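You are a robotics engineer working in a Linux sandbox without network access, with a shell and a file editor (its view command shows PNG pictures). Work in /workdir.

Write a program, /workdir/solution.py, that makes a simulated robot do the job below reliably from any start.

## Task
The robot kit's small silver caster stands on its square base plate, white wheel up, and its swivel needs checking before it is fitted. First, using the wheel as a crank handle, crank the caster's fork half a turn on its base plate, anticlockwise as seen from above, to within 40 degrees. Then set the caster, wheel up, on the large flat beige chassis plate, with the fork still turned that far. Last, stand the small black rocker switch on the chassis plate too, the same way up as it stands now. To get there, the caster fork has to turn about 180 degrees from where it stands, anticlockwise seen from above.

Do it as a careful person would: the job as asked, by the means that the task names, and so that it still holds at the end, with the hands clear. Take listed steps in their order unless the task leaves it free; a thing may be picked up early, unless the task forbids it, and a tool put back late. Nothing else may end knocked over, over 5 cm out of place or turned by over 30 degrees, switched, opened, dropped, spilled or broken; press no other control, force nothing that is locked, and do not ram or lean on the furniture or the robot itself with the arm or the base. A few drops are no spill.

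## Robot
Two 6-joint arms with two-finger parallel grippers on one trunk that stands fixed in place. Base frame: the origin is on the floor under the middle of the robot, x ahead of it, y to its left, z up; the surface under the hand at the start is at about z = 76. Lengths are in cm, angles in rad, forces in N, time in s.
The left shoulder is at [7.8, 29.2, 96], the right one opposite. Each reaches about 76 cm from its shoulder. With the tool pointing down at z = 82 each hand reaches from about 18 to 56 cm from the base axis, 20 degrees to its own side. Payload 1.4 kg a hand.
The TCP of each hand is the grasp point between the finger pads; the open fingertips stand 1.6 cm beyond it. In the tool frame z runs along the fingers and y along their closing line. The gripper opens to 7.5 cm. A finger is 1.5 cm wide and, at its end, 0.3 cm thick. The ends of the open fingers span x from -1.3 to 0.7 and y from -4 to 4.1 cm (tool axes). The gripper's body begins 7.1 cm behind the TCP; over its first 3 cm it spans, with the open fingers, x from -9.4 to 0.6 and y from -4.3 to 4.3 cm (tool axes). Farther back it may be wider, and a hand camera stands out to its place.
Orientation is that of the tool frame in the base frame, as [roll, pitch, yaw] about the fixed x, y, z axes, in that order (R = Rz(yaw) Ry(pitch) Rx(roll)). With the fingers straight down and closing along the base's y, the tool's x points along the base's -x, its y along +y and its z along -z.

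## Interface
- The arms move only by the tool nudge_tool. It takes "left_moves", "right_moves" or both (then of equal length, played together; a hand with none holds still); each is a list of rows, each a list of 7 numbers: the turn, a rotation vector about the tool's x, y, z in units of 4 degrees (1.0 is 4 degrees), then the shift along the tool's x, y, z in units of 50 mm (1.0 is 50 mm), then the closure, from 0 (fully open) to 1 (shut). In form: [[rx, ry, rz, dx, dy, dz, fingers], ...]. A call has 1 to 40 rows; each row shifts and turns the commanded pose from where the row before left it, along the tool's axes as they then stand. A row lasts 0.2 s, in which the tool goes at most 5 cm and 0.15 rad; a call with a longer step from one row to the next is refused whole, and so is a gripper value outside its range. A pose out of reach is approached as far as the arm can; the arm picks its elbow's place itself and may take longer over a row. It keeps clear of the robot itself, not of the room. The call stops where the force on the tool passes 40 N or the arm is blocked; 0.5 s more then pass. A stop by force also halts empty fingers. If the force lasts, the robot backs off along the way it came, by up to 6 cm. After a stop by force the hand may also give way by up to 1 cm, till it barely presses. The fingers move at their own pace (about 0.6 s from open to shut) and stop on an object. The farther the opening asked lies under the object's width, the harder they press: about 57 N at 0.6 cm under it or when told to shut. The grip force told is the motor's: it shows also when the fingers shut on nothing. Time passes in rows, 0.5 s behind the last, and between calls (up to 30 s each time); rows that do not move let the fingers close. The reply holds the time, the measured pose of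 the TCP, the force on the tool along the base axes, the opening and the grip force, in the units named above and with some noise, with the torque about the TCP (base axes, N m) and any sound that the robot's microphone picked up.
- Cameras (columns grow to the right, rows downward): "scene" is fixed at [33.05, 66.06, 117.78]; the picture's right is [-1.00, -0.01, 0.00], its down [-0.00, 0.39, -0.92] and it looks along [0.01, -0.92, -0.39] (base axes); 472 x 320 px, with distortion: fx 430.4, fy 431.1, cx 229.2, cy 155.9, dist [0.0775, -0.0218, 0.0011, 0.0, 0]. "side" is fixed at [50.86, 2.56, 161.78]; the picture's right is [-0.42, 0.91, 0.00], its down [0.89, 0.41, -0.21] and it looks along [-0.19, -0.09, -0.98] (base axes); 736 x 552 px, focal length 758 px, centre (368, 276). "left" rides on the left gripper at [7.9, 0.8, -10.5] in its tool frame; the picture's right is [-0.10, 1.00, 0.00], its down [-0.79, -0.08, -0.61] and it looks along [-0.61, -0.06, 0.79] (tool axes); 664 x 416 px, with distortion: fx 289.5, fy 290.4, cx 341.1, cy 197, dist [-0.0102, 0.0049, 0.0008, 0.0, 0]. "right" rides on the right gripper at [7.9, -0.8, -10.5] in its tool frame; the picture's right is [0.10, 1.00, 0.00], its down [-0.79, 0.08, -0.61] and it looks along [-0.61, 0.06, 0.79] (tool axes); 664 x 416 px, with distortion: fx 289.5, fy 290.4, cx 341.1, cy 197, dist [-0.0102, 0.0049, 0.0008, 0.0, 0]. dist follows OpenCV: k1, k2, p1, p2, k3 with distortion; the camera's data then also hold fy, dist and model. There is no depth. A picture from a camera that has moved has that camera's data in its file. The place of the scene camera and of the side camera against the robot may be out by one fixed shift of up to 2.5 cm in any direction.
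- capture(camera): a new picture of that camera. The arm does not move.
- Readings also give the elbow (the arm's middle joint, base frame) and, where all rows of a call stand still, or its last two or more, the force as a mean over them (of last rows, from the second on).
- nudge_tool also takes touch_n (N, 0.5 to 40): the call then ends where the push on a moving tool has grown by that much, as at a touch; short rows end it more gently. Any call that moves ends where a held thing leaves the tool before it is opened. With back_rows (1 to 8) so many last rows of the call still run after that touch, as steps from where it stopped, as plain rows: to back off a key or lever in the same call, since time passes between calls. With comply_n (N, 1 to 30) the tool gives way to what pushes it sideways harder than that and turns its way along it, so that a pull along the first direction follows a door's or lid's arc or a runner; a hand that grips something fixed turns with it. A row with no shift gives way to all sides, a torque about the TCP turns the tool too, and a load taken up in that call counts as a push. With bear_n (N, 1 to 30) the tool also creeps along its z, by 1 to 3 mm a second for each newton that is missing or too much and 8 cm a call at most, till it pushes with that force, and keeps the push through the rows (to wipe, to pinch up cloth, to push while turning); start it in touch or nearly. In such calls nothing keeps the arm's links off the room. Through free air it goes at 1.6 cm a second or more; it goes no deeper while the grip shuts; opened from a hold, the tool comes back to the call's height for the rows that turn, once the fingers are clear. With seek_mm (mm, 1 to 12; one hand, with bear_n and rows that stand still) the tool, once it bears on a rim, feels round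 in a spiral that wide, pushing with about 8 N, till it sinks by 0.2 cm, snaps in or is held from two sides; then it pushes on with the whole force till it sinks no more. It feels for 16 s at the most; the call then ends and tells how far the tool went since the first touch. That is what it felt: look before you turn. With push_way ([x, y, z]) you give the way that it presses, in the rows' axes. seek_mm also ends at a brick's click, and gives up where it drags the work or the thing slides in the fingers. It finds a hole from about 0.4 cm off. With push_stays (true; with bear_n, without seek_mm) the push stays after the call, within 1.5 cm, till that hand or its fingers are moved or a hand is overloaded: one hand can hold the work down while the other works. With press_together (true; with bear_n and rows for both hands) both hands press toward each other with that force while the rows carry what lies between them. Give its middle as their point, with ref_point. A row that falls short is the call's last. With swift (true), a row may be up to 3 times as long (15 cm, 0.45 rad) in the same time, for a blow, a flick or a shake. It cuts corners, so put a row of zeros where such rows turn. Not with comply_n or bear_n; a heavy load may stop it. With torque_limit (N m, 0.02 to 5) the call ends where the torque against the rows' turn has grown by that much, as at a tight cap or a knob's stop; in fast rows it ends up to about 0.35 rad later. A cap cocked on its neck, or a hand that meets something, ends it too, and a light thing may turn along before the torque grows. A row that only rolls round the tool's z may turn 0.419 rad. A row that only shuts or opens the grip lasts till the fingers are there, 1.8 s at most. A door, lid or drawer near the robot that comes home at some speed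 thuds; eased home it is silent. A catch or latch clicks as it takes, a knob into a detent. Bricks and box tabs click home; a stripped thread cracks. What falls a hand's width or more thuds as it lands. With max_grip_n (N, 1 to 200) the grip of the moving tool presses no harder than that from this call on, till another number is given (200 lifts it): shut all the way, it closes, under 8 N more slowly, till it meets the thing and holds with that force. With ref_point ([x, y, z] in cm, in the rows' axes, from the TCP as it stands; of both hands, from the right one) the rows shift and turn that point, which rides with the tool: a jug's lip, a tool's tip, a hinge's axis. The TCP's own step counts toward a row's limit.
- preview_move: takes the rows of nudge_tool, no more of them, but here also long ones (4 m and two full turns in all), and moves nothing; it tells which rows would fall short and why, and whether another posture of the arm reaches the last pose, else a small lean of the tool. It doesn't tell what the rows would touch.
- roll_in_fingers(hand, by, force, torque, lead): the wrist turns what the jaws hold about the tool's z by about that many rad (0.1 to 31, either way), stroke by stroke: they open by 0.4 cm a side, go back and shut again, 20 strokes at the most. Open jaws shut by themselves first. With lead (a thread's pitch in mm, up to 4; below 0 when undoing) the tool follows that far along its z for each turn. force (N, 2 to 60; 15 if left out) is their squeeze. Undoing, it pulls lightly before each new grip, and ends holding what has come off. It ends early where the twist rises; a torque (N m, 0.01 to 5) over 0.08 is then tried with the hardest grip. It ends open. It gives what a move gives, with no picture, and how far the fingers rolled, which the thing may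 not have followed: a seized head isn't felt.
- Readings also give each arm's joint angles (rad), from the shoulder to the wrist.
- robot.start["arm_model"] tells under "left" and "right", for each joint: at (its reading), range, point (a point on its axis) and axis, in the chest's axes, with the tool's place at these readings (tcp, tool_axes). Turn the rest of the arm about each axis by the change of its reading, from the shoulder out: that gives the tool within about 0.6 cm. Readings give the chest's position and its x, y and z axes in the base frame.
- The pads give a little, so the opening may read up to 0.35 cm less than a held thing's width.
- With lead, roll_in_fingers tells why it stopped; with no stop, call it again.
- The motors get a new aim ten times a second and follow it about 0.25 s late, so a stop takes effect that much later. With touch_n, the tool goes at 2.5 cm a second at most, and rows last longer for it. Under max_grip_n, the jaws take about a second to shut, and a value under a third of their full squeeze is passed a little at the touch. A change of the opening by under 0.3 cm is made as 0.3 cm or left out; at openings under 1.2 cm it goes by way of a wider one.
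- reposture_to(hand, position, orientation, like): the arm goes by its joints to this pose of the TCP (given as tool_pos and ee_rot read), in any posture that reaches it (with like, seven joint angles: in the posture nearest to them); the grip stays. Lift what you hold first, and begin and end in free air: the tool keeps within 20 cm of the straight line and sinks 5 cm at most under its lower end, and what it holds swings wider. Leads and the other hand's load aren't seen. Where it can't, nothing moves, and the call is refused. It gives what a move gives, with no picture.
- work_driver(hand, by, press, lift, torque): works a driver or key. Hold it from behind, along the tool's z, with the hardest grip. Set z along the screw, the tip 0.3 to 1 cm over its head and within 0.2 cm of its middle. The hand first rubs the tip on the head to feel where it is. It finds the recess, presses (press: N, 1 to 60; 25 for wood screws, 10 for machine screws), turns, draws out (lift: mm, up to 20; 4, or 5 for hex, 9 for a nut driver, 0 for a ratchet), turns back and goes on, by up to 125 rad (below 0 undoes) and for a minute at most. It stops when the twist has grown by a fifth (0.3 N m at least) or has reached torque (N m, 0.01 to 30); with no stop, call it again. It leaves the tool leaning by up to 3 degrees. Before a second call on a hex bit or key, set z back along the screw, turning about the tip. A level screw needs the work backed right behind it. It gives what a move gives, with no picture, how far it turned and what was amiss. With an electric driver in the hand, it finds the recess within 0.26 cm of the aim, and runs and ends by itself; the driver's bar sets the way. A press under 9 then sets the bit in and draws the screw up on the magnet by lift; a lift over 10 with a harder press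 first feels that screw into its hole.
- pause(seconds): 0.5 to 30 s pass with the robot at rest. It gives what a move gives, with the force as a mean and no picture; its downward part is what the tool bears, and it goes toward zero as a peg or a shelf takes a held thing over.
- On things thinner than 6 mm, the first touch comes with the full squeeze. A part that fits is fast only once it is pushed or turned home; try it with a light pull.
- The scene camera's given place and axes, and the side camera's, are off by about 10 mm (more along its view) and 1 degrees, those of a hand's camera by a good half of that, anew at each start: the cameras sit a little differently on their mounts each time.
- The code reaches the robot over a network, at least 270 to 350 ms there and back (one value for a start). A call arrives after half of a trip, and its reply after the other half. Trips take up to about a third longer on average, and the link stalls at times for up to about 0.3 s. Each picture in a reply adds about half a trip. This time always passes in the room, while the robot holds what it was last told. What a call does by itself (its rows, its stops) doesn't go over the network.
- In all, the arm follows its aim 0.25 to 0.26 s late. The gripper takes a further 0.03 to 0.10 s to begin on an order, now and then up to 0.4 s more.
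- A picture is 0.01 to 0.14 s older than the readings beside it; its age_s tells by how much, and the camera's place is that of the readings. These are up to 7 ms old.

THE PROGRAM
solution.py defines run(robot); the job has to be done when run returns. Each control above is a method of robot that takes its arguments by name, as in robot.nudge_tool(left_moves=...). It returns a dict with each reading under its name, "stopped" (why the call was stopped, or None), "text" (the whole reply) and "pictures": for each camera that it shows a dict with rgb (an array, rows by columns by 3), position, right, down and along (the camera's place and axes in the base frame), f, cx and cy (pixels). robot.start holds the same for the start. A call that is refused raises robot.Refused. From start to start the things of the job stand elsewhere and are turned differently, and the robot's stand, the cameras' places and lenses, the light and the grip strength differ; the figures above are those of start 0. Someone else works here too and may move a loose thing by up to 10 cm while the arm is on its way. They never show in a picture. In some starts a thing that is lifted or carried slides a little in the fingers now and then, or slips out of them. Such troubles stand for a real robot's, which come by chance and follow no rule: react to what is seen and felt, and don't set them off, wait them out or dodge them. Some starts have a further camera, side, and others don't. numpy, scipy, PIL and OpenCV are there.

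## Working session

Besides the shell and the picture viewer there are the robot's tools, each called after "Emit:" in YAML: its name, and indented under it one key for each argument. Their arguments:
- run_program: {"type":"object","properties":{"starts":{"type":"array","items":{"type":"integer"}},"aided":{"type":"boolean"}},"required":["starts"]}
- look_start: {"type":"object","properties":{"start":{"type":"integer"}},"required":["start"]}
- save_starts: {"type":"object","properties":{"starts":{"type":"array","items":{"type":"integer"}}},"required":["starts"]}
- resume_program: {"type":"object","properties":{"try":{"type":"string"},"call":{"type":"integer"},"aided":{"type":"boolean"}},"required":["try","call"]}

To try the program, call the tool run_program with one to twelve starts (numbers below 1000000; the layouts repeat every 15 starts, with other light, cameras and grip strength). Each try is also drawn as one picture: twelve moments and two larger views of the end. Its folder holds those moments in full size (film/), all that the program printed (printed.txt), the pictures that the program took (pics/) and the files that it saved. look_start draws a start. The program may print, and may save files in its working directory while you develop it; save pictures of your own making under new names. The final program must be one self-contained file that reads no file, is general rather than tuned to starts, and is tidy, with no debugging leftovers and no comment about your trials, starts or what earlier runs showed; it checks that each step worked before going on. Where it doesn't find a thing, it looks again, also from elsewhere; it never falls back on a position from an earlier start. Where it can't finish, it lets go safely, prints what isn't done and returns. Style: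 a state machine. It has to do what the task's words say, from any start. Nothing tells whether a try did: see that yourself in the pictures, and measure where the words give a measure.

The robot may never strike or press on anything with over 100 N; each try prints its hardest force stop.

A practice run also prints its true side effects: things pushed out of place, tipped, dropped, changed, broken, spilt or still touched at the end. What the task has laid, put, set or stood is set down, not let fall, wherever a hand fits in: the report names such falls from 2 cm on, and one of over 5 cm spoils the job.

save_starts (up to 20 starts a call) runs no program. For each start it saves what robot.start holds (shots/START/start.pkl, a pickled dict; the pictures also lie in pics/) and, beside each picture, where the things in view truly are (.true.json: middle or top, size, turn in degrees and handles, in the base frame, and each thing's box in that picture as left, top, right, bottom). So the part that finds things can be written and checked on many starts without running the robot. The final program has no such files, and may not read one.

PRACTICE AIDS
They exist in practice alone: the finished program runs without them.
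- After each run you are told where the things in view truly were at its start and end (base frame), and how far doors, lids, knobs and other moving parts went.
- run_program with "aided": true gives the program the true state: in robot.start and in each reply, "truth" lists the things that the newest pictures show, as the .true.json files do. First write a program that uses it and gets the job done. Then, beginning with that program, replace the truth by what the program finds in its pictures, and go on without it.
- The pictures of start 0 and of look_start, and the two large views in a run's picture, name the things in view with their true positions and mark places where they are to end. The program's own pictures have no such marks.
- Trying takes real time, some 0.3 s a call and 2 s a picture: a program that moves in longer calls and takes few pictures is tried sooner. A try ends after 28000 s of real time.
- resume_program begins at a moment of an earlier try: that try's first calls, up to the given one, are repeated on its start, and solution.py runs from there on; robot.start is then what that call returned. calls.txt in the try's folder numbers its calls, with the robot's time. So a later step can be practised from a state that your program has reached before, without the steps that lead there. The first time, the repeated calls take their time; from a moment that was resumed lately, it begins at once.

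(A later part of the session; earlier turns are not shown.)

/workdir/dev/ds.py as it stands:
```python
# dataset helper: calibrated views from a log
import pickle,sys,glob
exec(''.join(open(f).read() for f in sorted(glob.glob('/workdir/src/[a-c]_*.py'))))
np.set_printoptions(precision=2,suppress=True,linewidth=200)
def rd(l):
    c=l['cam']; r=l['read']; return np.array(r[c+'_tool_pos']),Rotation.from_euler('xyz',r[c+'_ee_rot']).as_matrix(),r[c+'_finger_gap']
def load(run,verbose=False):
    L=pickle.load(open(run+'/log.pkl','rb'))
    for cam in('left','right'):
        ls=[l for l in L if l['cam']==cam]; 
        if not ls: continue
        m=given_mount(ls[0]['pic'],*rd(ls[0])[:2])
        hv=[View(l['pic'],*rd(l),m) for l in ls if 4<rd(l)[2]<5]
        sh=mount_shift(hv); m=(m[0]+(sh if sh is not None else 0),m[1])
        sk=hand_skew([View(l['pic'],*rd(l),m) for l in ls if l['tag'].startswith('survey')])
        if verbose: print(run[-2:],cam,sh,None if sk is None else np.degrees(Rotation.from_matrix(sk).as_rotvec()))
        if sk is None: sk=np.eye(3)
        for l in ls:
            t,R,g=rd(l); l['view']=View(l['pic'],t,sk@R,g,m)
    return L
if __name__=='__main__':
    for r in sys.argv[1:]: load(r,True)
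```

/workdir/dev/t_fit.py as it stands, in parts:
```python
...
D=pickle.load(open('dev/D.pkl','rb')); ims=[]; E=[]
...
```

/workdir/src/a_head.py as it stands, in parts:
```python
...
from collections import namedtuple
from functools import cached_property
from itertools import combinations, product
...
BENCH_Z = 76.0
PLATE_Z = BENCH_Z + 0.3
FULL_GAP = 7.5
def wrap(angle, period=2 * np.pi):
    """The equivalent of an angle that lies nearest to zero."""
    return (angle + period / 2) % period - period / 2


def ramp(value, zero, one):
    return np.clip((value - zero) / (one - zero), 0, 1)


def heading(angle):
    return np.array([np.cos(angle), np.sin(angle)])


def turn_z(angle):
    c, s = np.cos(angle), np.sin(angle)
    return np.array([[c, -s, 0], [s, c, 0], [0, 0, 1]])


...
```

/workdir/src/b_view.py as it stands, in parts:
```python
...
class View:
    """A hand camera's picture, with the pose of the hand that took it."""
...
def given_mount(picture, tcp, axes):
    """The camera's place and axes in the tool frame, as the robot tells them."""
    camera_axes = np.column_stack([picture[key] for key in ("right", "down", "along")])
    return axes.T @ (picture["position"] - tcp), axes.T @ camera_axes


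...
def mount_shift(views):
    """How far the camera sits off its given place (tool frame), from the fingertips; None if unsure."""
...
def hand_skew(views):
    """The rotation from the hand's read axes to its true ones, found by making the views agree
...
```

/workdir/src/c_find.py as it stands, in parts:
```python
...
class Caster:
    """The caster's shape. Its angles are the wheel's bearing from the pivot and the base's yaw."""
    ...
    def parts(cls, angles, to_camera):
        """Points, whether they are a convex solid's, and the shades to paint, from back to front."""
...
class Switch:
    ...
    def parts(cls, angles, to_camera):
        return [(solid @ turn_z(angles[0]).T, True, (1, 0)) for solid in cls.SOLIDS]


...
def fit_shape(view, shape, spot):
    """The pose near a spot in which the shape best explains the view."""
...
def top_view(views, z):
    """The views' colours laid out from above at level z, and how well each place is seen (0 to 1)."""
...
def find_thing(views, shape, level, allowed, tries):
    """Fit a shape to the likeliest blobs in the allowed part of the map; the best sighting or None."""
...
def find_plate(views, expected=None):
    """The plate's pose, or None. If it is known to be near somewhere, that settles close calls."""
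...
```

```bash
cd /workdir
cat > src/d_arm.py <<'E'

# ---------------------------------------------------------------- arms

class Setback(Exception):
    """A step did not work out. With lost, the bench has to be surveyed before going on."""

    def __init__(self, reason, lost=False):
        super().__init__(reason)
        self.lost = lost


class Pose(namedtuple("Pose", "pos yaw lean")):
    """A hand pose with a level closing line. At yaw 0 the fingers close along y and lean towards +x.
    The fields may be arrays that broadcast together."""

    @property
    def axes(self):
        yaw, lean = np.broadcast_arrays(self.yaw, self.lean)
        cy, sy, cl, sl = np.cos(yaw), np.sin(yaw), np.cos(lean), np.sin(lean)
        return np.moveaxis(np.array([[-cl * cy, -sy, sl * cy], [-cl * sy, cy, sl * sy], [-sl, 0 * cl, -cl]]),
                           (0, 1), (-2, -1))

    def raised(self, rise):
        """Drawn back along the fingers until it is that much higher."""
        return self._replace(pos=self.pos - self.axes[..., 2] * rise / np.cos(self.lean))

    def towards(self, other, share):
        return Pose(*(a + share * (b - a) for a, b in zip(self, other)))

    def turned(self, angle, pivot):
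        return Pose(pivot + turn_z(angle) @ (self.pos - pivot), self.yaw + angle, self.lean)


class Arm:
    """One arm with its gripper and camera. The joints are soft, so the pose asked of the robot
    (the aim) leads the wanted pose by whatever the readings show to be needed."""
    MAX_STRETCH, MAX_ROLL = 50.0, 1.85
    TRAVEL_Z = 88.0

    def __init__(self, robot, side):
        self.robot, self.side, self.reading = robot, side, robot.start
        self.sign = 1 if side == "left" else -1
        self.base = np.array([6.0, 30.0 * self.sign, 96.0])
        self.skew, self.mount = np.eye(3), None
        self.closure = 1 - self.gap / FULL_GAP
        self._aim_at_reading()

    @property
    def pos(self):
        return np.array(self.reading[self.side + "_tool_pos"], float)

    @property
    def axes(self):
        return self.skew @ Rotation.from_euler("xyz", self.reading[self.side + "_ee_rot"]).as_matrix()

    @property
    def gap(self):
        return self.reading[self.side + "_finger_gap"]

    @property
    def upward_force(self):
        return self.reading.get(self.side + "_mean force", self.reading[self.side + "_wrist_force"])[2]

    def strain(self, pose, slack=0.0):
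        """How hard a pose is for the arm: 0 when easy, infinite when out of reach."""
        x, y, z = np.moveaxis(self.skew.T @ pose.axes, -1, 0)
        wrist = pose.pos - 4.4 * x - 16.6 * z - self.base
        out = wrist * (1, 1, 0) / np.linalg.norm(wrist[..., :2], axis=-1, keepdims=True)
        across = np.cross((0, 0, 1), out)
        link = z - across * np.sum(across * z, -1, keepdims=True)
        stretch = np.linalg.norm(wrist - 7.4 * link / np.linalg.norm(link, axis=-1, keepdims=True) - 2 * out, axis=-1)
        roll = np.abs(np.arctan2(np.sum(across * x, -1), np.sum(across * y, -1)))
        cost = ramp(stretch, 43, self.MAX_STRETCH) ** 2 + 0.5 * ramp(roll, 1.4, self.MAX_ROLL)
        return np.where((stretch < self.MAX_STRETCH + slack) & (roll < self.MAX_ROLL + 0.15 * slack), cost, np.inf)

    # -- pictures

    def capture(self):
        """A picture with the readings that belong to it."""
        picture = self.robot.capture(camera=self.side)["pictures"][self.side]
        return picture, self.pos, self.skew.T @ self.axes, self.gap

    def view(self, shot=None):
        picture, tcp, read_axes, gap = shot or self.capture()
        return View(picture, tcp, self.skew @ read_axes, gap, self.mount or given_mount(picture, tcp, read_axes))

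    def calibrate(self, shots):
        """Learn the camera's true place on the hand and the hand's true tilt from a survey."""
        shift = mount_shift([self.view(shot) for shot in shots])
        if shift is None:
            raise Setback(f"the {self.side} fingertips are not clear in the pictures", lost=True)
        place, camera_axes = given_mount(*shots[0][:3])
        self.mount = (place + shift, camera_axes)
        skew = hand_skew([self.view(shot) for shot in shots])
        if skew is not None:
            self.skew = skew

    # -- moves

    def _aim_at_reading(self):
        axes = self.axes
        yaw = np.arctan2(-axes[0, 1], axes[1, 1])
        self.pose = Pose(self.pos, yaw, np.arctan2(axes[:2, 2] @ heading(yaw), -axes[2, 2]))
        self.aim_pos, self.aim_axes, self.lead = self.pos, self.skew.T @ axes, np.zeros(3)

    def follow(self, poses, speed=3.0, rest=0, **options):
        """Pass through the poses at so many cm a row, then stand still for some rows."""
        rows = []
        for self.pose in poses:
            shift = self.pose.pos + self.lead - self.aim_pos
            turn = Rotation.from_matrix(self.aim_axes.T @ self.skew.T @ self.pose.axes).as_rotvec()
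            count = int(max(np.linalg.norm(shift) / speed, np.linalg.norm(turn) / 0.11)) + 1
            for _ in range(count):
                rows.append([*np.degrees(turn / count) / 4, *self.aim_axes.T @ shift / count / 5, self.closure])
                self.aim_axes = self.aim_axes @ Rotation.from_rotvec(turn / count).as_matrix()
            self.aim_pos = self.aim_pos + shift
        rows = np.array(rows + [[0] * 6 + [self.closure]] * rest, float).tolist()
        for first in range(0, len(rows), 40):
            try:
                self.reading = self.robot.nudge_tool(**{self.side + "_moves": rows[first:first + 40]}, **options)
                trouble = self.reading["stopped"]
            except self.robot.Refused as refusal:
                trouble = f"refused: {refusal}"
            if trouble:
                self._aim_at_reading()
                raise Setback(f"{self.side} arm {trouble}")

    def path_to(self, pose, stride):
        turn = np.hypot(pose.yaw - self.pose.yaw, pose.lean - self.pose.lean)
        count = int((np.linalg.norm(pose.pos - self.pose.pos) + 6 * turn) / stride) + 1
        return [self.pose.towards(pose, step / count) for step in range(1, count + 1)]

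    def travel(self, pose):
        """Go to a pose by way of free air, without minding the last centimetre."""
        self.lead = np.zeros(3)
        up, over = (p.raised(max(self.TRAVEL_Z - p.pos[2], 0)) for p in (self.pose, pose))
        self.follow([up] + [up.towards(over, share) for share in np.linspace(0, 1, 9)[1:]] + [pose])

    def _correct(self, correction):
        self.lead = np.clip(self.lead + correction, -3.0, 3.0)

    def steer(self, pose, tolerance, stride=1.5):
        """Go to a pose in short legs, making up for the arm's lag after each."""
        for leg in self.path_to(pose, stride):
            self._correct(0.7 * (self.pose.pos - self.pos))
            self.follow([leg], speed=1.0)
        for _ in range(12):
            error = pose.pos - self.pos
            distance = np.linalg.norm(error)
            if distance < tolerance:
                return
            self._correct(error * max(0.8, 0.25 / distance))
            self.follow([pose], speed=1.0)
        if np.linalg.norm(pose.pos - self.pos) > tolerance + 0.4:
            raise Setback(f"the {self.side} hand does not get to its place")

    def fingers(self, gap, **options):
        self.closure = 1 - gap / FULL_GAP
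        self.follow([], rest=1, **options)

    def lower(self, expected_z):
        """Lower what the hand holds until the hand stops sinking and the force on it grows."""
        history = []
        while self.pos[2] > expected_z - 1.3 and len(history) < 30:
            near = self.pos[2] < expected_z + 1.2
            if not near:
                self._correct(0.5 * (self.pose.pos - self.pos) * (1, 1, 0))
            self.follow([self.pose._replace(pos=self.pose.pos - (0, 0, 0.35 if near else 0.6))], speed=0.4, rest=3)
            history.append((self.pos[2], self.upward_force))
            if len(history) > 3:
                sunk, grown = np.subtract(history[-1], history[-4]) * (-1, 1)
                if near and sunk < 0.45 and grown > 1.5:
                    return True
                if sunk < 0.45 and self.upward_force - history[0][1] > 14:
                    break
        return False

    def press(self):
        """Bear lightly on what the hand holds."""
        before = self.upward_force
        for depth in (1.2, 0.4, 0.4, 0.4, 0.4):
            self.follow([self.pose._replace(pos=self.pose.pos - (0, 0, depth))], speed=0.4, rest=3)
            if self.upward_force > max(before, 0) + 4.5:
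                break

    def relax(self):
        """Stop pushing: aim at the place where the hand is."""
        self.pose, self.lead = self.pose._replace(pos=self.pos), np.zeros(3)
        self.follow([self.pose], speed=0.5)

    def park(self):
        parked = Pose(np.array([32.0, 40.0 * self.sign, 96.0]), 0.0, 0.0)
        if np.linalg.norm(self.pos - parked.pos) > 4:
            self.travel(parked)

E
cat > src/e_job.py <<'E'

# ---------------------------------------------------------------- planning

class Grip(namedtuple("Grip", "turn point depth width max_lean cost")):
    """A way to hold a thing: the hand's yaw against the thing's bearing, the point of the thing
    that comes between the pads, how far beyond the TCP it lies, and the thing's width there."""

    def pose(self, pos, bearing, lean):
        reach, height = self.point
        spot = pos + np.stack([reach * np.cos(bearing), reach * np.sin(bearing), height + 0 * bearing], -1)
        return Pose(spot, wrap(bearing + self.turn), lean).raised(self.depth * np.cos(lean))

    def leans(self):
        """The leans that this grip allows, each with its cost."""
        return [(np.radians(lean), self.cost + 4 * (lean / self.max_lean) ** 2) for lean in range(0, self.max_lean + 1, 5)]


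WHEEL_CENTRE = (Caster.TRAIL, Caster.AXLE_HEIGHT)
# The crank grip pinches the wheel's tread. The wheel spins freely, so the caster is carried by
# the fork's cheeks; the fork swings into line with fingers that come in a little askew.
TREAD_GRIPS = [Grip(turn, WHEEL_CENTRE, 1.35, 2.4, 20, 0.0) for turn in (-np.pi / 2, np.pi / 2)]
CARRY_GRIPS = {
    Caster: [Grip(turn + askew, WHEEL_CENTRE, 1.3, 1.9, 50, 8 * abs(askew))
             for turn in (0, np.pi) for askew in (0, -0.25, 0.25, -0.5, 0.5)],
    Switch: [Grip(turn, (0, 1.4), 0.8, 1.05, 35, 0.0) for turn in (0, np.pi)]
            + [Grip(turn, (0, 1.4), 0.8, 1.55, 35, 0.7) for turn in (-np.pi / 2, np.pi / 2)]}
# Places on the plate's centre line, with their costs; the switch's are clear of the holes.
PLATE_SPOTS = {Caster: {-4.3: 0.1, -2.0: 0.0, 3.0: 2.5, 5.5: 2.7}, Switch: {5.8: 0.0, 2.6: 0.1, -5.2: 1.5}}
CARRY_TURNS = np.radians(np.arange(-180, 180, 15))
HOVER, POISE = 4.8, 2.4          # heights over a grip from which the hand looks
CARRY_CLEARANCE = 2.0
APART = 6.5                      # room that the hand needs between the caster and the switch
RELAY_COST = 2.5
MAX_STROKE, TURN_TOLERANCE = np.radians(65), np.radians(12)

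Carry = namedtuple("Carry", "cost arm grip lean turn spot along_plate")
Stroke = namedtuple("Stroke", "cost arm grip lean angle")


def pick_strain(arm, pose, slack=0.0):
    return np.maximum(arm.strain(pose, slack), 0.5 * arm.strain(pose.raised(HOVER), slack + 0.5))


def distance_to_line(point, start, ends):
    """From a point to the straight ways from one start to some ends, seen from above."""
    ways, offset = (ends - start)[..., :2], (point - start)[:2]
    share = np.clip(ways @ offset / (np.sum(ways ** 2, -1) + 1e-9), 0, 1)
    return np.linalg.norm(ways * share[..., None] - offset, axis=-1)


def plan_stroke(arms, pos, bearing, remaining):
    """The best next stroke of the crank, or None."""
    angle = remaining / np.ceil(abs(remaining) / MAX_STROKE)
    strokes = []
    for arm, grip in product(arms, TREAD_GRIPS):
        for lean, cost in grip.leans():
            start = grip.pose(pos, bearing, lean)
            strain = max(pick_strain(arm, start.turned(share * angle, pos)) for share in (0, 0.5, 1))
            approach = 0.01 * np.linalg.norm(arm.pos - pos) + 0.05 * abs(start.yaw - arm.pose.yaw)
            strokes.append(Stroke(cost + strain + approach, arm, grip, lean, angle))
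    best = min(strokes, key=lambda stroke: stroke.cost)
    return best if np.isfinite(best.cost) else None


def can_crank(arms, pos, bearing, remaining):
    """Whether the arms reach all the strokes that are still to come."""
    while abs(remaining) > 1e-3:
        stroke = plan_stroke(arms, pos, bearing, remaining)
        if stroke is None:
            return False
        bearing, remaining = bearing + stroke.angle, remaining - stroke.angle
    return True


def onward_costs(arms, shape, spots, bearings, goals, goal_costs):
    """For a thing at each spot and bearing, about what it costs to carry it on to the best goal."""
    best = np.full((len(spots), len(bearings)), np.inf)
    for arm, grip in product(arms, CARRY_GRIPS[shape]):
        for lean, cost in grip.leans():
            drop = np.min(pick_strain(arm, grip.pose(goals[:, None], CARRY_TURNS, lean)) + goal_costs[:, None])
            best = np.minimum(best, cost + drop + pick_strain(arm, grip.pose(spots[:, None], bearings, lean), -0.7))
    return best


def plan_carry(arms, shape, thing, spots, spot_costs):
    """The cheapest way to take a thing to one of the spots, as (cost, arm, grip, lean, turn, index).
    spot_costs has a row for each spot and a column for each of CARRY_TURNS."""
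    bearing, best = thing.angles[0], (np.inf,)
    base_costs = spot_costs + 0.2 * np.abs(CARRY_TURNS) + 0.02 * np.linalg.norm(spots - thing.pos, axis=-1)[:, None]
    for arm, grip in product(arms, CARRY_GRIPS[shape]):
        for lean, cost in grip.leans():
            pick = grip.pose(thing.pos, bearing, lean)
            cost = cost + pick_strain(arm, pick)
            if cost + base_costs.min() >= best[0]:
                continue
            drops = grip.pose(spots[:, None], bearing + CARRY_TURNS, lean)._replace(yaw=pick.yaw + CARRY_TURNS)
            costs = cost + base_costs + pick_strain(arm, drops)
            for share in (0.25, 0.5, 0.75):
                costs += 0.1 * arm.strain(pick.towards(drops, share).raised(CARRY_CLEARANCE), 0.5)
            spot, turn = np.unravel_index(costs.argmin(), costs.shape)
            if costs[spot, turn] < best[0]:
                best = (costs[spot, turn], arm, grip, lean, CARRY_TURNS[turn], spot)
    return best if np.isfinite(best[0]) else None


# ---------------------------------------------------------------- the job

class Swivel:
    """Counts how far the fork has turned on its base. The base looks the same after half a turn,
    so each sighting is read as the turn that lies nearest to the one expected."""

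    def __init__(self, first):
        self.first, self.zero = first, None
        self.turned, self.expected, self.doubtful = 0.0, 0.0, None

    def update(self, sighting):
        angle = sighting.angles[0] - sighting.angles[1]
        if self.zero is None:
            moved = np.linalg.norm(sighting.pos - self.first.pos) > 3.5
            drift = wrap(angle - self.first.angles[0] + self.first.angles[1], np.pi / 2)
            self.zero = angle - moved * drift
        turned = self.expected + wrap(angle - self.zero - self.expected, np.pi)
        confirmed = self.doubtful is not None and abs(turned - self.doubtful) < 0.35
        if abs(turned - self.expected) < 0.9 or confirmed:
            self.turned, self.expected, self.doubtful = turned, turned, None
        else:
            self.doubtful = turned

    @property
    def remaining(self):
        return np.pi - self.turned

    @property
    def measured(self):
        return self.zero is not None and self.doubtful is None and self.expected == self.turned


class State(Enum):
    SURVEY = auto()
    CRANK = auto()
    MAKE_ROOM = auto()
    CARRY_CASTER = auto()
    CARRY_SWITCH = auto()
    CHECK = auto()
    DONE = auto()
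    FAILED = auto()


class Job:
    MAX_STEPS, MAX_SETBACKS = 50, 16
    SURVEY_POINTS = ((33, 20), (43, 16), (42, 2), (33, 0))
    SURVEY_OFFSETS = ((0, 0, 0), (-3, -6, 1), (1, 7, -1), (-6, 2, -2))
    SURE, NEAR_SURE = 0.16, 0.2   # the largest misfits of a sighting from afar and from nearby

    def __init__(self, robot):
        self.arms = [Arm(robot, side) for side in ("left", "right")]
        self.things, self.plate, self.room, self.swivel = {}, None, None, None
        self.holding = None
        self.surveys, self.cranked, self.checked = 0, False, False

    def run(self):
        steps = {State.SURVEY: self.survey,
                 State.CRANK: self.crank,
                 State.MAKE_ROOM: self.make_room,
                 State.CARRY_CASTER: lambda: self.carry_to_plate(Caster),
                 State.CARRY_SWITCH: lambda: self.carry_to_plate(Switch),
                 State.CHECK: self.check}
        state, setbacks = State.SURVEY, 0
        for _ in range(self.MAX_STEPS):
            print(state.name)
            try:
                steps[state]()
                state = self.next_state()
            except Setback as setback:
                print(f"  setback: {setback}")
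                setbacks += 1
                self.get_clear()
                state = State.SURVEY if setback.lost or state is State.SURVEY else self.next_state()
            if setbacks > self.MAX_SETBACKS:
                state = State.FAILED
            if state in (State.DONE, State.FAILED):
                break
        self.finish(state)

    def next_state(self):
        caster = self.things[Caster]
        if not self.fork_turned():
            crowded = np.linalg.norm(caster.pos - self.things[Switch].pos) < APART
            fine = can_crank(self.arms, caster.pos, caster.angles[0], self.swivel.remaining)
            return State.CRANK if fine and not crowded else State.MAKE_ROOM
        if not self.on_plate(Caster):
            return State.CARRY_CASTER
        if not self.on_plate(Switch):
            return State.CARRY_SWITCH
        return State.DONE if self.checked else State.CHECK

    def fork_turned(self):
        """Once cranked to the half turn, the fork may be off by some more without a new stroke."""
        off = abs(self.swivel.remaining)
        self.cranked = off < (2.2 if self.cranked else 1) * TURN_TOLERANCE
        return self.cranked

    def plate_margin(self, pos):
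        """How far inside the plate's outline a place is; negative outside."""
        local = (pos[:2] - self.plate.xy) @ turn_z(self.plate.yaw)[:2, :2]
        return cv2.pointPolygonTest(PLATE_OUTLINE.astype(np.float32), tuple(local), True)

    def on_plate(self, shape):
        return self.plate_margin(self.things[shape].pos) > shape.radius - 0.2

    def level_at(self, pos):
        return PLATE_Z if self.plate and self.plate_margin(pos) > 0 else BENCH_Z

    def plate_spot(self, along):
        return np.append(self.plate.xy + along * heading(self.plate.yaw), PLATE_Z)

    def other_thing(self, shape):
        return (Switch, self.things[Switch]) if shape is Caster else (Caster, self.things[Caster])

    def use(self, arm):
        """Take the other arm out of the way."""
        for other in self.arms:
            if other is not arm:
                other.park()

    # -- looking

    def survey(self):
        """Picture the bench with both hands, from other places each time, and find everything."""
        offset = np.array(self.SURVEY_OFFSETS[self.surveys % len(self.SURVEY_OFFSETS)])
        self.surveys += 1
        views = []
        for arm in self.arms:
            self.use(arm)
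            arm.fingers(4.5 if arm.mount is None else 0.5)
            shots = []
            for point in self.SURVEY_POINTS:
                arm.travel(Pose((np.append(point, 93.0) + offset) * (1, arm.sign, 1), 0.0, 0.2))
                shots.append(arm.capture())
            if arm.mount is None:
                arm.calibrate(shots)
            views += map(arm.view, shots)
        self.plate = find_plate(views)
        if self.plate is None:
            raise Setback("the chassis plate is not in sight", lost=True)
        in_reach = np.min([np.linalg.norm(MAP_XY - arm.base[:2], axis=-1) for arm in self.arms], axis=0) < 69
        missing = []
        for shape in (Caster, Switch):
            sighting = find_thing(views, shape, BENCH_Z, in_reach, tries=8)
            if sighting is None or sighting.misfit > self.SURE:
                missing.append(shape.name)
            else:
                self.things[shape] = sighting
        if self.swivel is None and Caster in self.things:
            self.swivel = Swivel(self.things[Caster])
        if missing:
            raise Setback(f"no upright {' or '.join(missing)} is in sight", lost=True)
        self.map_room(views)

    def map_room(self, views):
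        """Map how far each place is from the bench's edge and from all but the two loose parts."""
        colours, seen = top_view(views, BENCH_Z)
        bare = (cv2.GaussianBlur(colours[..., WOOD], (0, 0), 0.5 / MAP_STEP) > 0.55) & (seen > 0.2)
        for shape, thing in self.things.items():
            bare |= np.linalg.norm(MAP_XY - thing.pos[:2] - (shape.height / 2, 0), axis=-1) < shape.radius + shape.height / 2 + 0.5
        self.room = MAP_STEP * cv2.distanceTransform(np.pad(bare, 1).astype(np.uint8), cv2.DIST_L2, 5)[1:-1, 1:-1]

    def look(self, arm, shape):
        """Find a thing again from nearby; gives the view and how far the thing is from where it was."""
        view, before = arm.view(), self.things[shape]
        level = self.level_at(before.pos)
        sighting = fit_shape(view, shape, np.append(before.pos[:2], level))
        if sighting.misfit > 0.1:
            around = np.linalg.norm(MAP_XY - before.pos[:2], axis=-1) < 13
            sighting = min(sighting, find_thing([view], shape, level, around, tries=3) or sighting,
                           key=lambda found: found.misfit)
        shift = np.linalg.norm(sighting.pos - before.pos)
        if sighting.misfit > (self.NEAR_SURE if shift < 3 else 0.12):
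            raise Setback(f"the {shape.name} does not stand where it was", lost=True)
        if shape is Switch:
            sighting = sighting._replace(angles=before.angles + wrap(sighting.angles - before.angles, np.pi))
        elif sighting.misfit < 0.15:
            self.swivel.update(sighting)
        self.things[shape] = sighting
        return view, shift

    def inspect(self, arm, shape):
        """Look at a thing that the hand is over, and at the plate if the thing is on it."""
        view, _ = self.look(arm, shape)
        for _ in range(2):
            if shape is Caster and not self.swivel.measured:
                arm.steer(arm.pose.raised(1.5), 0.8, stride=3.0)
                view, _ = self.look(arm, shape)
        if self.plate_margin(self.things[shape].pos) > -2:
            self.plate = find_plate([view], self.plate) or self.plate

    # -- handling

    def grasp(self, arm, shape, grip, lean):
        """Come down on a thing, looking and correcting on the way, and close the fingers on it."""
        def target():
            thing = self.things[shape]
            pose = grip.pose(thing.pos, thing.angles[0], lean)
            if not np.isfinite(pick_strain(arm, pose, slack=0.9)):
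                raise Setback(f"the {shape.name} needs another grip")
            return pose

        self.use(arm)
        self.checked = False
        arm.fingers(grip.width + 2.2)
        if np.linalg.norm(arm.pos - target().raised(HOVER).pos) > 3 or abs(arm.pose.yaw - target().yaw) > 0.4:
            arm.travel(target().raised(HOVER))
        for rise, tolerance, leeway in ((HOVER, 0.7, 1.5), (POISE, 0.25, 0.5)):
            for _ in range(3):
                arm.steer(target().raised(rise), tolerance, stride=2.0)
                _, shift = self.look(arm, shape)
                if shift > (3.5 if rise == HOVER else 1.5) or abs(arm.pose.yaw - target().yaw) > 0.6:
                    raise Setback(f"the {shape.name} has been moved")
                if shift < leeway and abs(arm.pose.yaw - target().yaw) < 0.2:
                    break
        arm.steer(target(), 0.17, stride=1.0)
        self.holding = arm
        arm.fingers(0, max_grip_n=20)
        arm.follow([], rest=2)
        if abs(arm.gap - grip.width) > 0.3:
            raise Setback(f"the fingers closed to {arm.gap:.2f} cm on the {shape.name}")

    def let_go(self, arm):
        arm.relax()
        arm.fingers(min(arm.gap + 2.6, FULL_GAP))
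        self.holding = None
        arm.steer(arm.pose.raised(POISE), 0.8, stride=1.2)
        arm.steer(arm.pose.raised(HOVER - POISE), 1.0, stride=3.0)

    def crank(self):
        """One stroke of the crank. Bearing on the wheel keeps the base from turning along."""
        caster = self.things[Caster]
        stroke = plan_stroke(self.arms, caster.pos, caster.angles[0], self.swivel.remaining)
        arm = stroke.arm
        self.grasp(arm, Caster, stroke.grip, stroke.lean)
        caster = self.things[Caster]
        angle = np.clip(self.swivel.remaining, -abs(stroke.angle) - 0.05, abs(stroke.angle) + 0.05)
        arm.press()
        self.swivel.expected += 0.7 * angle
        self.things[Caster] = caster._replace(angles=caster.angles + (angle, 0))
        arm.follow([arm.pose.turned(share * angle, caster.pos) for share in np.linspace(0, 1, 15)[1:]], rest=2)
        self.let_go(arm)
        self.inspect(arm, Caster)
        print(f"  the fork has turned {np.degrees(self.swivel.turned):.0f} degrees")

    def bench_spots(self, shape):
        """Bare places on the bench with room for a thing and the hand, and their costs."""
        xy, room = MAP_XY[::8, ::8].reshape(-1, 2), self.room[::8, ::8].ravel()
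        apart = np.linalg.norm(xy - self.other_thing(shape)[1].pos[:2], axis=-1)
        reach = np.min([np.linalg.norm(xy - arm.base[:2], axis=-1) for arm in self.arms], axis=0)
        fit = (room > shape.radius + 1.8) & (apart > APART + 1.5) & (reach < 56) & (np.abs(xy[:, 1]) < 28)
        costs = ramp(room, shape.radius + 3.3, shape.radius + 1.8)
        return np.insert(xy[fit], 2, BENCH_Z, axis=1), costs[fit], reach[fit]

    def make_room(self):
        """Set the caster where the hand has the reach and the room to crank it."""
        spots, costs, reach = self.bench_spots(Caster)
        costs = costs + 2 * ramp(reach, 42, 48) + 0.03 * np.linalg.norm(spots[:, :2] - self.plate.xy, axis=-1)
        costs[reach > 48] = np.inf
        self.carry(Caster, spots, np.tile(costs[:, None], len(CARRY_TURNS)), [])

    def carry_to_plate(self, shape):
        """Carry a thing to the plate, or to a place from where the other hand can take it there."""
        alongs, goal_costs = map(np.array, zip(*PLATE_SPOTS[shape].items()))
        goals = np.array([self.plate_spot(along) for along in alongs])
        goal_costs[np.linalg.norm(goals - self.other_thing(shape)[1].pos, axis=-1) < APART - 0.5] = np.inf
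        spots, costs, _ = self.bench_spots(shape)
        onward = onward_costs(self.arms, shape, spots, self.things[shape].angles[0] + CARRY_TURNS, goals, goal_costs)
        all_costs = np.vstack([np.tile(goal_costs[:, None], len(CARRY_TURNS)), RELAY_COST + costs[:, None] + onward])
        self.carry(shape, np.vstack([goals, spots]), all_costs, alongs)

    def carry(self, shape, spots, spot_costs, alongs):
        """Take a thing to the best of the spots; the first of them lie along the plate."""
        other_shape, other = self.other_thing(shape)
        passing = distance_to_line(other.pos, self.things[shape].pos, spots) < APART - 1.5
        plan = plan_carry(self.arms, shape, self.things[shape], spots, spot_costs + passing[:, None]) if len(spots) else None
        if plan is None:
            raise Setback(f"no hand can take the {shape.name} further", lost=True)
        _, arm, grip, lean, turn, index = plan
        self.grasp(arm, shape, grip, lean)
        thing, pick = self.things[shape], arm.pose
        origin = np.append(thing.pos[:2], self.level_at(thing.pos))
        clearance = max(CARRY_CLEARANCE, passing[index] * (other_shape.height + 1.3))

        def hold_over(spot, turn):
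            """Bring the thing over a spot; gives the hand's pose when it is set down there."""
            drop = pick.turned(turn, thing.pos)
            drop = drop._replace(pos=drop.pos + spot - thing.pos)
            if not np.isfinite(arm.strain(drop, slack=0.9)):
                return None
            arm.steer(drop._replace(pos=drop.pos + (0, 0, clearance)), 0.35, stride=2.0)
            return drop

        arm.steer(pick._replace(pos=pick.pos + (0, 0, clearance)), 0.6, stride=1.0)
        spot = spots[index]
        drop = hold_over(spot, turn)
        for _ in range(3 * (index < len(alongs))):
            plate = drop and find_plate([arm.view()], self.plate)
            if plate is None or (shape is Switch and np.linalg.norm(plate.xy - self.plate.xy) > 3):
                drop = None
                break
            self.plate, before = plate, spot
            spot = self.plate_spot(alongs[index])
            if np.linalg.norm(spot - before) < 0.5:
                break
            drop = hold_over(spot, turn)
        returned = drop is None
        if returned:
            spot, turn = origin, 0.0
            drop = hold_over(spot, turn) or pick
        if abs(arm.gap - grip.width) > 0.6:
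            raise Setback(f"the {shape.name} has slipped out", lost=True)
        if not arm.lower(drop.pos[2]):
            raise Setback(f"the {shape.name} does not come to rest", lost=True)
        self.things[shape] = thing._replace(pos=spot + (arm.pos - drop.pos) * (1, 1, 0), angles=thing.angles + turn)
        self.let_go(arm)
        self.inspect(arm, shape)
        if returned:
            raise Setback("the plate is not where it was", lost=True)

    def check(self):
        """Look at both things on the plate once more."""
        for shape in (Switch, Caster):
            pos = self.things[shape].pos
            poses = [(arm, Pose(pos + (0, 0, 8), yaw, lean).raised(1.0))
                     for arm in self.arms for yaw in np.radians((0, -30, 30, -60, 60)) for lean in np.radians((0, 15, 30, 40))]
            arm, pose = min(poses, key=lambda option: option[0].strain(option[1]) + 3 * option[1].lean
                            + 0.1 * abs(option[1].yaw) + 0.02 * np.linalg.norm(option[0].pos - pos))
            self.use(arm)
            arm.travel(pose)
            self.inspect(arm, shape)
        self.checked = True

    # -- troubles and the end

    def get_clear(self):
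        """Set down whatever is held, open the fingers and rise."""
        for _ in range(3):
            try:
                arm = self.holding
                if arm is not None:
                    if arm.gap > 0.5:
                        arm.lower(BENCH_Z + 3.4)
                    self.let_go(arm)
                for arm in self.arms:
                    if arm.pos[2] < BENCH_Z + 6.5:
                        arm.lead = np.zeros(3)
                        arm.follow([arm.pose._replace(pos=arm.pos).raised(BENCH_Z + 8.5 - arm.pos[2])], speed=1.0)
                return
            except Setback as setback:
                print(f"  while getting clear: {setback}")

    def finish(self, state):
        for arm in self.arms:
            try:
                arm.park()
            except Setback as setback:
                print(f"  while parking: {setback}")
        if state is State.DONE:
            print(f"Done: the fork is turned by {np.degrees(self.swivel.turned):.0f} degrees; both parts stand on the plate.")
            return
        known = self.plate is not None
        undone = {"cranking the fork half a turn": self.swivel is None or not self.fork_turned(),
                  "setting the caster on the plate": not (known and Caster in self.things and self.on_plate(Caster)),
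                  "standing the switch on the plate": not (known and Switch in self.things and self.on_plate(Switch))}
        print("Not done:", ", ".join(step for step, open_ in undone.items() if open_) or "the last check")


def run(robot):
    Job(robot).run()
E
sed -i 's/^from functools/from enum import Enum, auto\nfrom functools/' src/a_head.py
cat > dev/wrap.py <<'E'


# ---- dev wrapper
import pickle, sys, time, builtins, traceback
np.set_printoptions(precision=2, suppress=True, linewidth=200)
_real_run = run
class _Proxy:
    def __init__(s, robot): s.r = robot; s.start = robot.start; s.Refused = robot.Refused; s.T = {}; s.n = 0; s.note(robot.start); s.calls = open('moves.txt', 'w')
    def note(s, r):
        for t in r.get('truth', []): s.T[t['name']] = t
    def capture(s, camera):
        r = s.r.capture(camera=camera); s.note(r); s.n += 1; return r
    def nudge_tool(s, **k):
        r = s.r.nudge_tool(**k); s.note(r); s.n += 1; side = 'left' if 'left_moves' in k else 'right'; a = [a for a in _JOB[0].arms if a.side == side][0]
        f = sys._getframe(2); who = f.f_code.co_name + '<' + f.f_back.f_code.co_name
        e = np.degrees(Rotation.from_matrix(Rotation.from_euler('xyz', r[side + '_ee_rot']).as_matrix() @ a.aim_axes.T).as_rotvec())
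        print(s.n, '%.0f' % r['time'], side[0], who, 'pos', np.array(r[side + '_tool_pos']), 'err', np.array(r[side + '_tool_pos']) - a.pose.pos, 'lead', a.lead, 'rot', e.round(1), 'F', np.array(r.get(side + '_mean force', r[side + '_wrist_force'])), 'gap', r[side + '_finger_gap'], s.brief(), r['stopped'] or '', r.get('sound', '') or '', file=s.calls, flush=True)
        return r
    def brief(s):
        o = ''
        for n in ('caster', 'rocker switch'):
            if n in s.T: t = s.T[n]; o += ' %s%s y%.0f t%.0f' % (n[0], t['centre'], t['yaw'], t.get('tilt', 0))
        if 'caster fork' in s.T: o += ' f%.0f' % s.T['caster fork']['now']
        return o
_JOB = []; _LOG = []
def run(robot):
    px = _Proxy(robot); out = open('log.txt', 'w'); real_print = builtins.print; shown = []
    def log(*a): real_print('[%d]' % px.n, *a, file=out, flush=True)
    def pr(*a, **k):
        if 'file' in k: return real_print(*a, **k)
        log(*a); t = ' '.join(map(str, a)).strip(); shown.append(t if 'setback' in t or 'while' in t or 'one:' in t else t.replace('the fork has turned ', '').replace(' degrees', ''))
    globals()['print'] = pr
    view0, look0, grasp0, survey0, fp0 = Arm.view, Job.look, Job.grasp, Job.survey, find_plate
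    cap0 = Arm.capture
    def cap(self):
        s = cap0(self); _LOG.append(dict(n=px.n, cam=self.side, shot=s, who=sys._getframe(2).f_code.co_name, truth={k: px.T[k] for k in ('caster', 'caster fork', 'caster wheel', 'chassis plate', 'rocker switch', 'rocker') if k in px.T})); return s
    def show(j, shape):
        t = j.things.get(shape)
        return '' if t is None else '%s %s %s mis %.2f' % (shape.name, t.pos, np.degrees(t.angles).round(0), t.misfit)
    def look(self, arm, shape):
        try: return look0(self, arm, shape)
        finally: log('   look', len(_LOG) - 1, arm.side[0], 'z%.1f' % arm.pos[2], show(self, shape), 'swivel %.0f' % np.degrees(self.swivel.turned) if shape is Caster else '', '| true', px.brief())
    def grasp(self, arm, shape, grip, lean):
        log('   grasp', arm.side, shape.name, 'turn %.0f lean %.0f width' % (np.degrees(grip.turn), np.degrees(lean)), grip.width); shown.append('(%s%.0f)' % (arm.side[0], np.degrees(lean)))
        grasp0(self, arm, shape, grip, lean); log('   gripped', arm.pos, arm.gap, '| true', px.brief())
    def survey(self):
        try: survey0(self)
        finally: log('   survey', show(self, Caster), show(self, Switch), self.plate and (self.plate.xy, round(np.degrees(self.plate.yaw))), [np.round(x, 2).tolist() for x in FIND_LOG[-2:]], 'skew', *[np.degrees(Rotation.from_matrix(a.skew).as_rotvec()).round(1) for a in self.arms])
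    def fp(views, expected=None):
        p = fp0(views, expected); t = px.T.get('chassis plate'); log('   plate', len(_LOG) - 1, p and (p.xy, round(np.degrees(p.yaw))), np.array(PLATE_LOG[-1]), '| true', t and (t['centre'][:2], t['yaw'])); return p
    Arm.capture, Job.look, Job.grasp, Job.survey = cap, look, grasp, survey; globals()['find_plate'] = fp
    t0 = time.process_time()
    try:
        job = Job(px); _JOB.append(job); job.run()
    finally:
        real_print(' '.join(shown), 'cpu %.0f' % (time.process_time() - t0))
        pickle.dump(dict(log=_LOG, cal={a.side: (a.skew, a.mount) for a in _JOB[0].arms}), open('log.pkl', 'wb'))
E
cat > dev/build.sh <<'E'
cd /workdir
if [ "$1" = dev ]; then cat src/[a-e]_*.py dev/wrap.py > solution.py; else cat src/[a-e]_*.py | grep -v '_LOG' > solution.py; fi
python -c "import ast;ast.parse(open('solution.py').read())" && python -m pyflakes solution.py 2>/dev/null; wc -l solution.py
E
sh dev/build.sh dev
```

```text
1154 solution.py
```

Emit:
run_program:
  starts: [45]
  aided: true

```text
start 45: the program ran to its end; ended at 6 s after 19 calls; force stops 0; side effects: none; picture: runs/009_start45/film.png
truly, at the start (base frame, cm): caster fork middle [41.4, 8.0, 76.7], turned to -0.0 degrees (shut 0.0, open 360.0); caster middle [41.3, 8.1, 76.1], turned -110.0 degrees; chassis plate middle [45.4, -6.9, 76.1], turned -71.0 degrees; rocker switch middle [49.5, 9.6, 76.7], turned 26.0 degrees; caster wheel middle [42.5, 7.2, 78.0], turned to 0.0 degrees (shut 0.0, open 360.0); rocker middle [49.5, 9.6, 77.5], turned to 11.0 degrees (shut 11.0, open -11.0); sprung contact middle [65.0, 16.2, 78.9], slid to 0.0 (shut 0.0, open 0.3); test key middle [65.6, 10.6, 78.3], slid to -0.0 (shut 0.0, open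 0.3); battery clip middle [64.0, 31.2, 76.3], turned -95.0 degrees; battery lead middle [63.6, 34.8, 76.2]; cell tester middle [67.5, 13.2, 77.6], turned -90.0 degrees; ribbon end middle [67.7, 27.2, 76.3], turned to -0.0 degrees (shut 0.0, open 75.0); ribbon end middle [67.8, 28.7, 76.3], turned to -0.0 degrees (shut 0.0, open 75.0); barrel plug middle [66.4, 37.5, 76.4], turned -89.0 degrees; ribbon span middle [70.6, 27.8, 76.4], turned to -0.8 degrees (shut 0.0, open 75.0); cross screwdriver middle [70.0, 4.5, 77.5], turned -4.0 degrees
truly, at the end (base frame, cm): caster fork middle [41.4, 8.0, 76.7], turned to -0.0 degrees (shut 0.0, open 360.0); caster middle [41.3, 8.1, 76.1], turned -110.0 degrees; chassis plate middle [45.4, -6.9, 76.1], turned -71.0 degrees; rocker switch middle [49.5, 9.6, 76.7], turned 26.0 degrees; caster wheel middle [42.5, 7.2, 78.0], turned to 0.0 degrees (shut 0.0, open 360.0); rocker middle [49.5, 9.6, 77.5], turned to 11.0 degrees (shut 11.0, open -11.0); sprung contact middle [65.0, 16.2, 78.9], slid to 0.0 (shut 0.0, open 0.3); test key middle [65.6, 10.6, 78.3], slid to -0.0 (shut 0.0, open 0.3); battery clip middle [64.0, 31.2, 76.3], turned -95.0 degrees; battery lead middle [63.6, 34.8, 76.2]; cell tester middle [67.5, 13.2, 77.6], turned -90.0 degrees; ribbon end middle [67.7, 27.2, 76.3], turned to -0.0 degrees (shut 0.0, open 75.0); ribbon end middle [67.8, 28.7, 76.3], turned to -0.0 degrees (shut 0.0, open 75.0); barrel plug middle [66.4, 37.5, 76.4], turned -89.0 degrees; ribbon span middle [70.6, 27.8, 76.4], turned to -0.8 degrees (shut 0.0, open 75.0); cross screwdriver middle [70.0, 4.5, 77.5], turned -4.0 degrees
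truly, parts that move: caster fork turns from 0 (shut) to 360 (open) degrees: -0 at the start, -0 to -0 on the way, -0 at the end; caster wheel turns from 0 (shut) to 360 (open) degrees: 0 at the start, 0 to 0 on the way, 0 at the end; rocker turns from 11 (shut) to -11 (open) degrees: 11 at the start, 11 to 11 on the way, 11 at the end; sprung contact slides from 0 (shut) to 3 (open) mm: 0 at the start, 0 to 0 on the way, 0 at the end; test key slides from 0 (shut) to 3 (open) mm: -0 at the start, -0 to -0 on the way, -0 at the end; ribbon end turns from 0 (shut) to 75 (open) degrees: -0 at the start, -0 to -0 on the way, -0 at the end; ribbon end turns from 0 (shut) to 75 (open) degrees: -0 at the start, -0 to -0 on the way, -0 at the end; ribbon span turns from 0 (shut) to 75 (open) degrees: -0.8 at the start, -0.8 to -0.8 on the way, -0.8 at the end
SURVEY setback: right arm refused: -0.0013333333333334085 is not a number from 0 to 1 SURVEY setback: right arm refused: -0.0013333333333334085 is not a number from 0 to 1 SURVEY setback: right arm refused: -0.0013333333333334085 is not a number from 0 to 1 SURVEY setback: right arm refused: -0.0013333333333334085 is not a number from 0 to 1 SURVEY setback: right arm refused: -0.0013333333333334085 is not a number from 0 to 1 SURVEY setback: right arm refused: -0.0013333333333334085 is not a number from 0 to 1 SURVEY setback: right arm refused: -0.0013333333333334085 is not a number from 0 to 1 SURVEY setback: right arm refused: -0.0013333333333334085 is not a number from 0 to 1 SURVEY setback: right arm refused: -0.0013333333333334085 is not a number from 0 to 1 SURVEY setback: right arm refused: -0.0013333333333334085 is not a number from 0 to 1 SURVEY setback: right arm refused: -0.0013333333333334085 is not a number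 from 0 to 1 SURVEY setback: right arm refused: -0.0013333333333334085 is not a number from 0 to 1 SURVEY setback: right arm refused: -0.0013333333333334085 is not a number from 0 to 1 SURVEY setback: right arm refused: -0.0013333333333334085 is not a number from 0 to 1 SURVEY setback: right arm refused: -0.0013333333333334085 is not a number from 0 to 1 SURVEY setback: right arm refused: -0.0013333333333334085 is not a number from 0 to 1 SURVEY setback: right arm refused: -0.0013333333333334085 is not a number from 0 to 1 while parking: left arm refused: -0.0013333333333334085 is not a number from 0 to 1 while parking: right arm refused: -0.0013333333333334085 is not a number from 0 to 1 Not done: cranking the fork half a turn, setting the caster on the plate, standing the switch on the plate cpu 0
```

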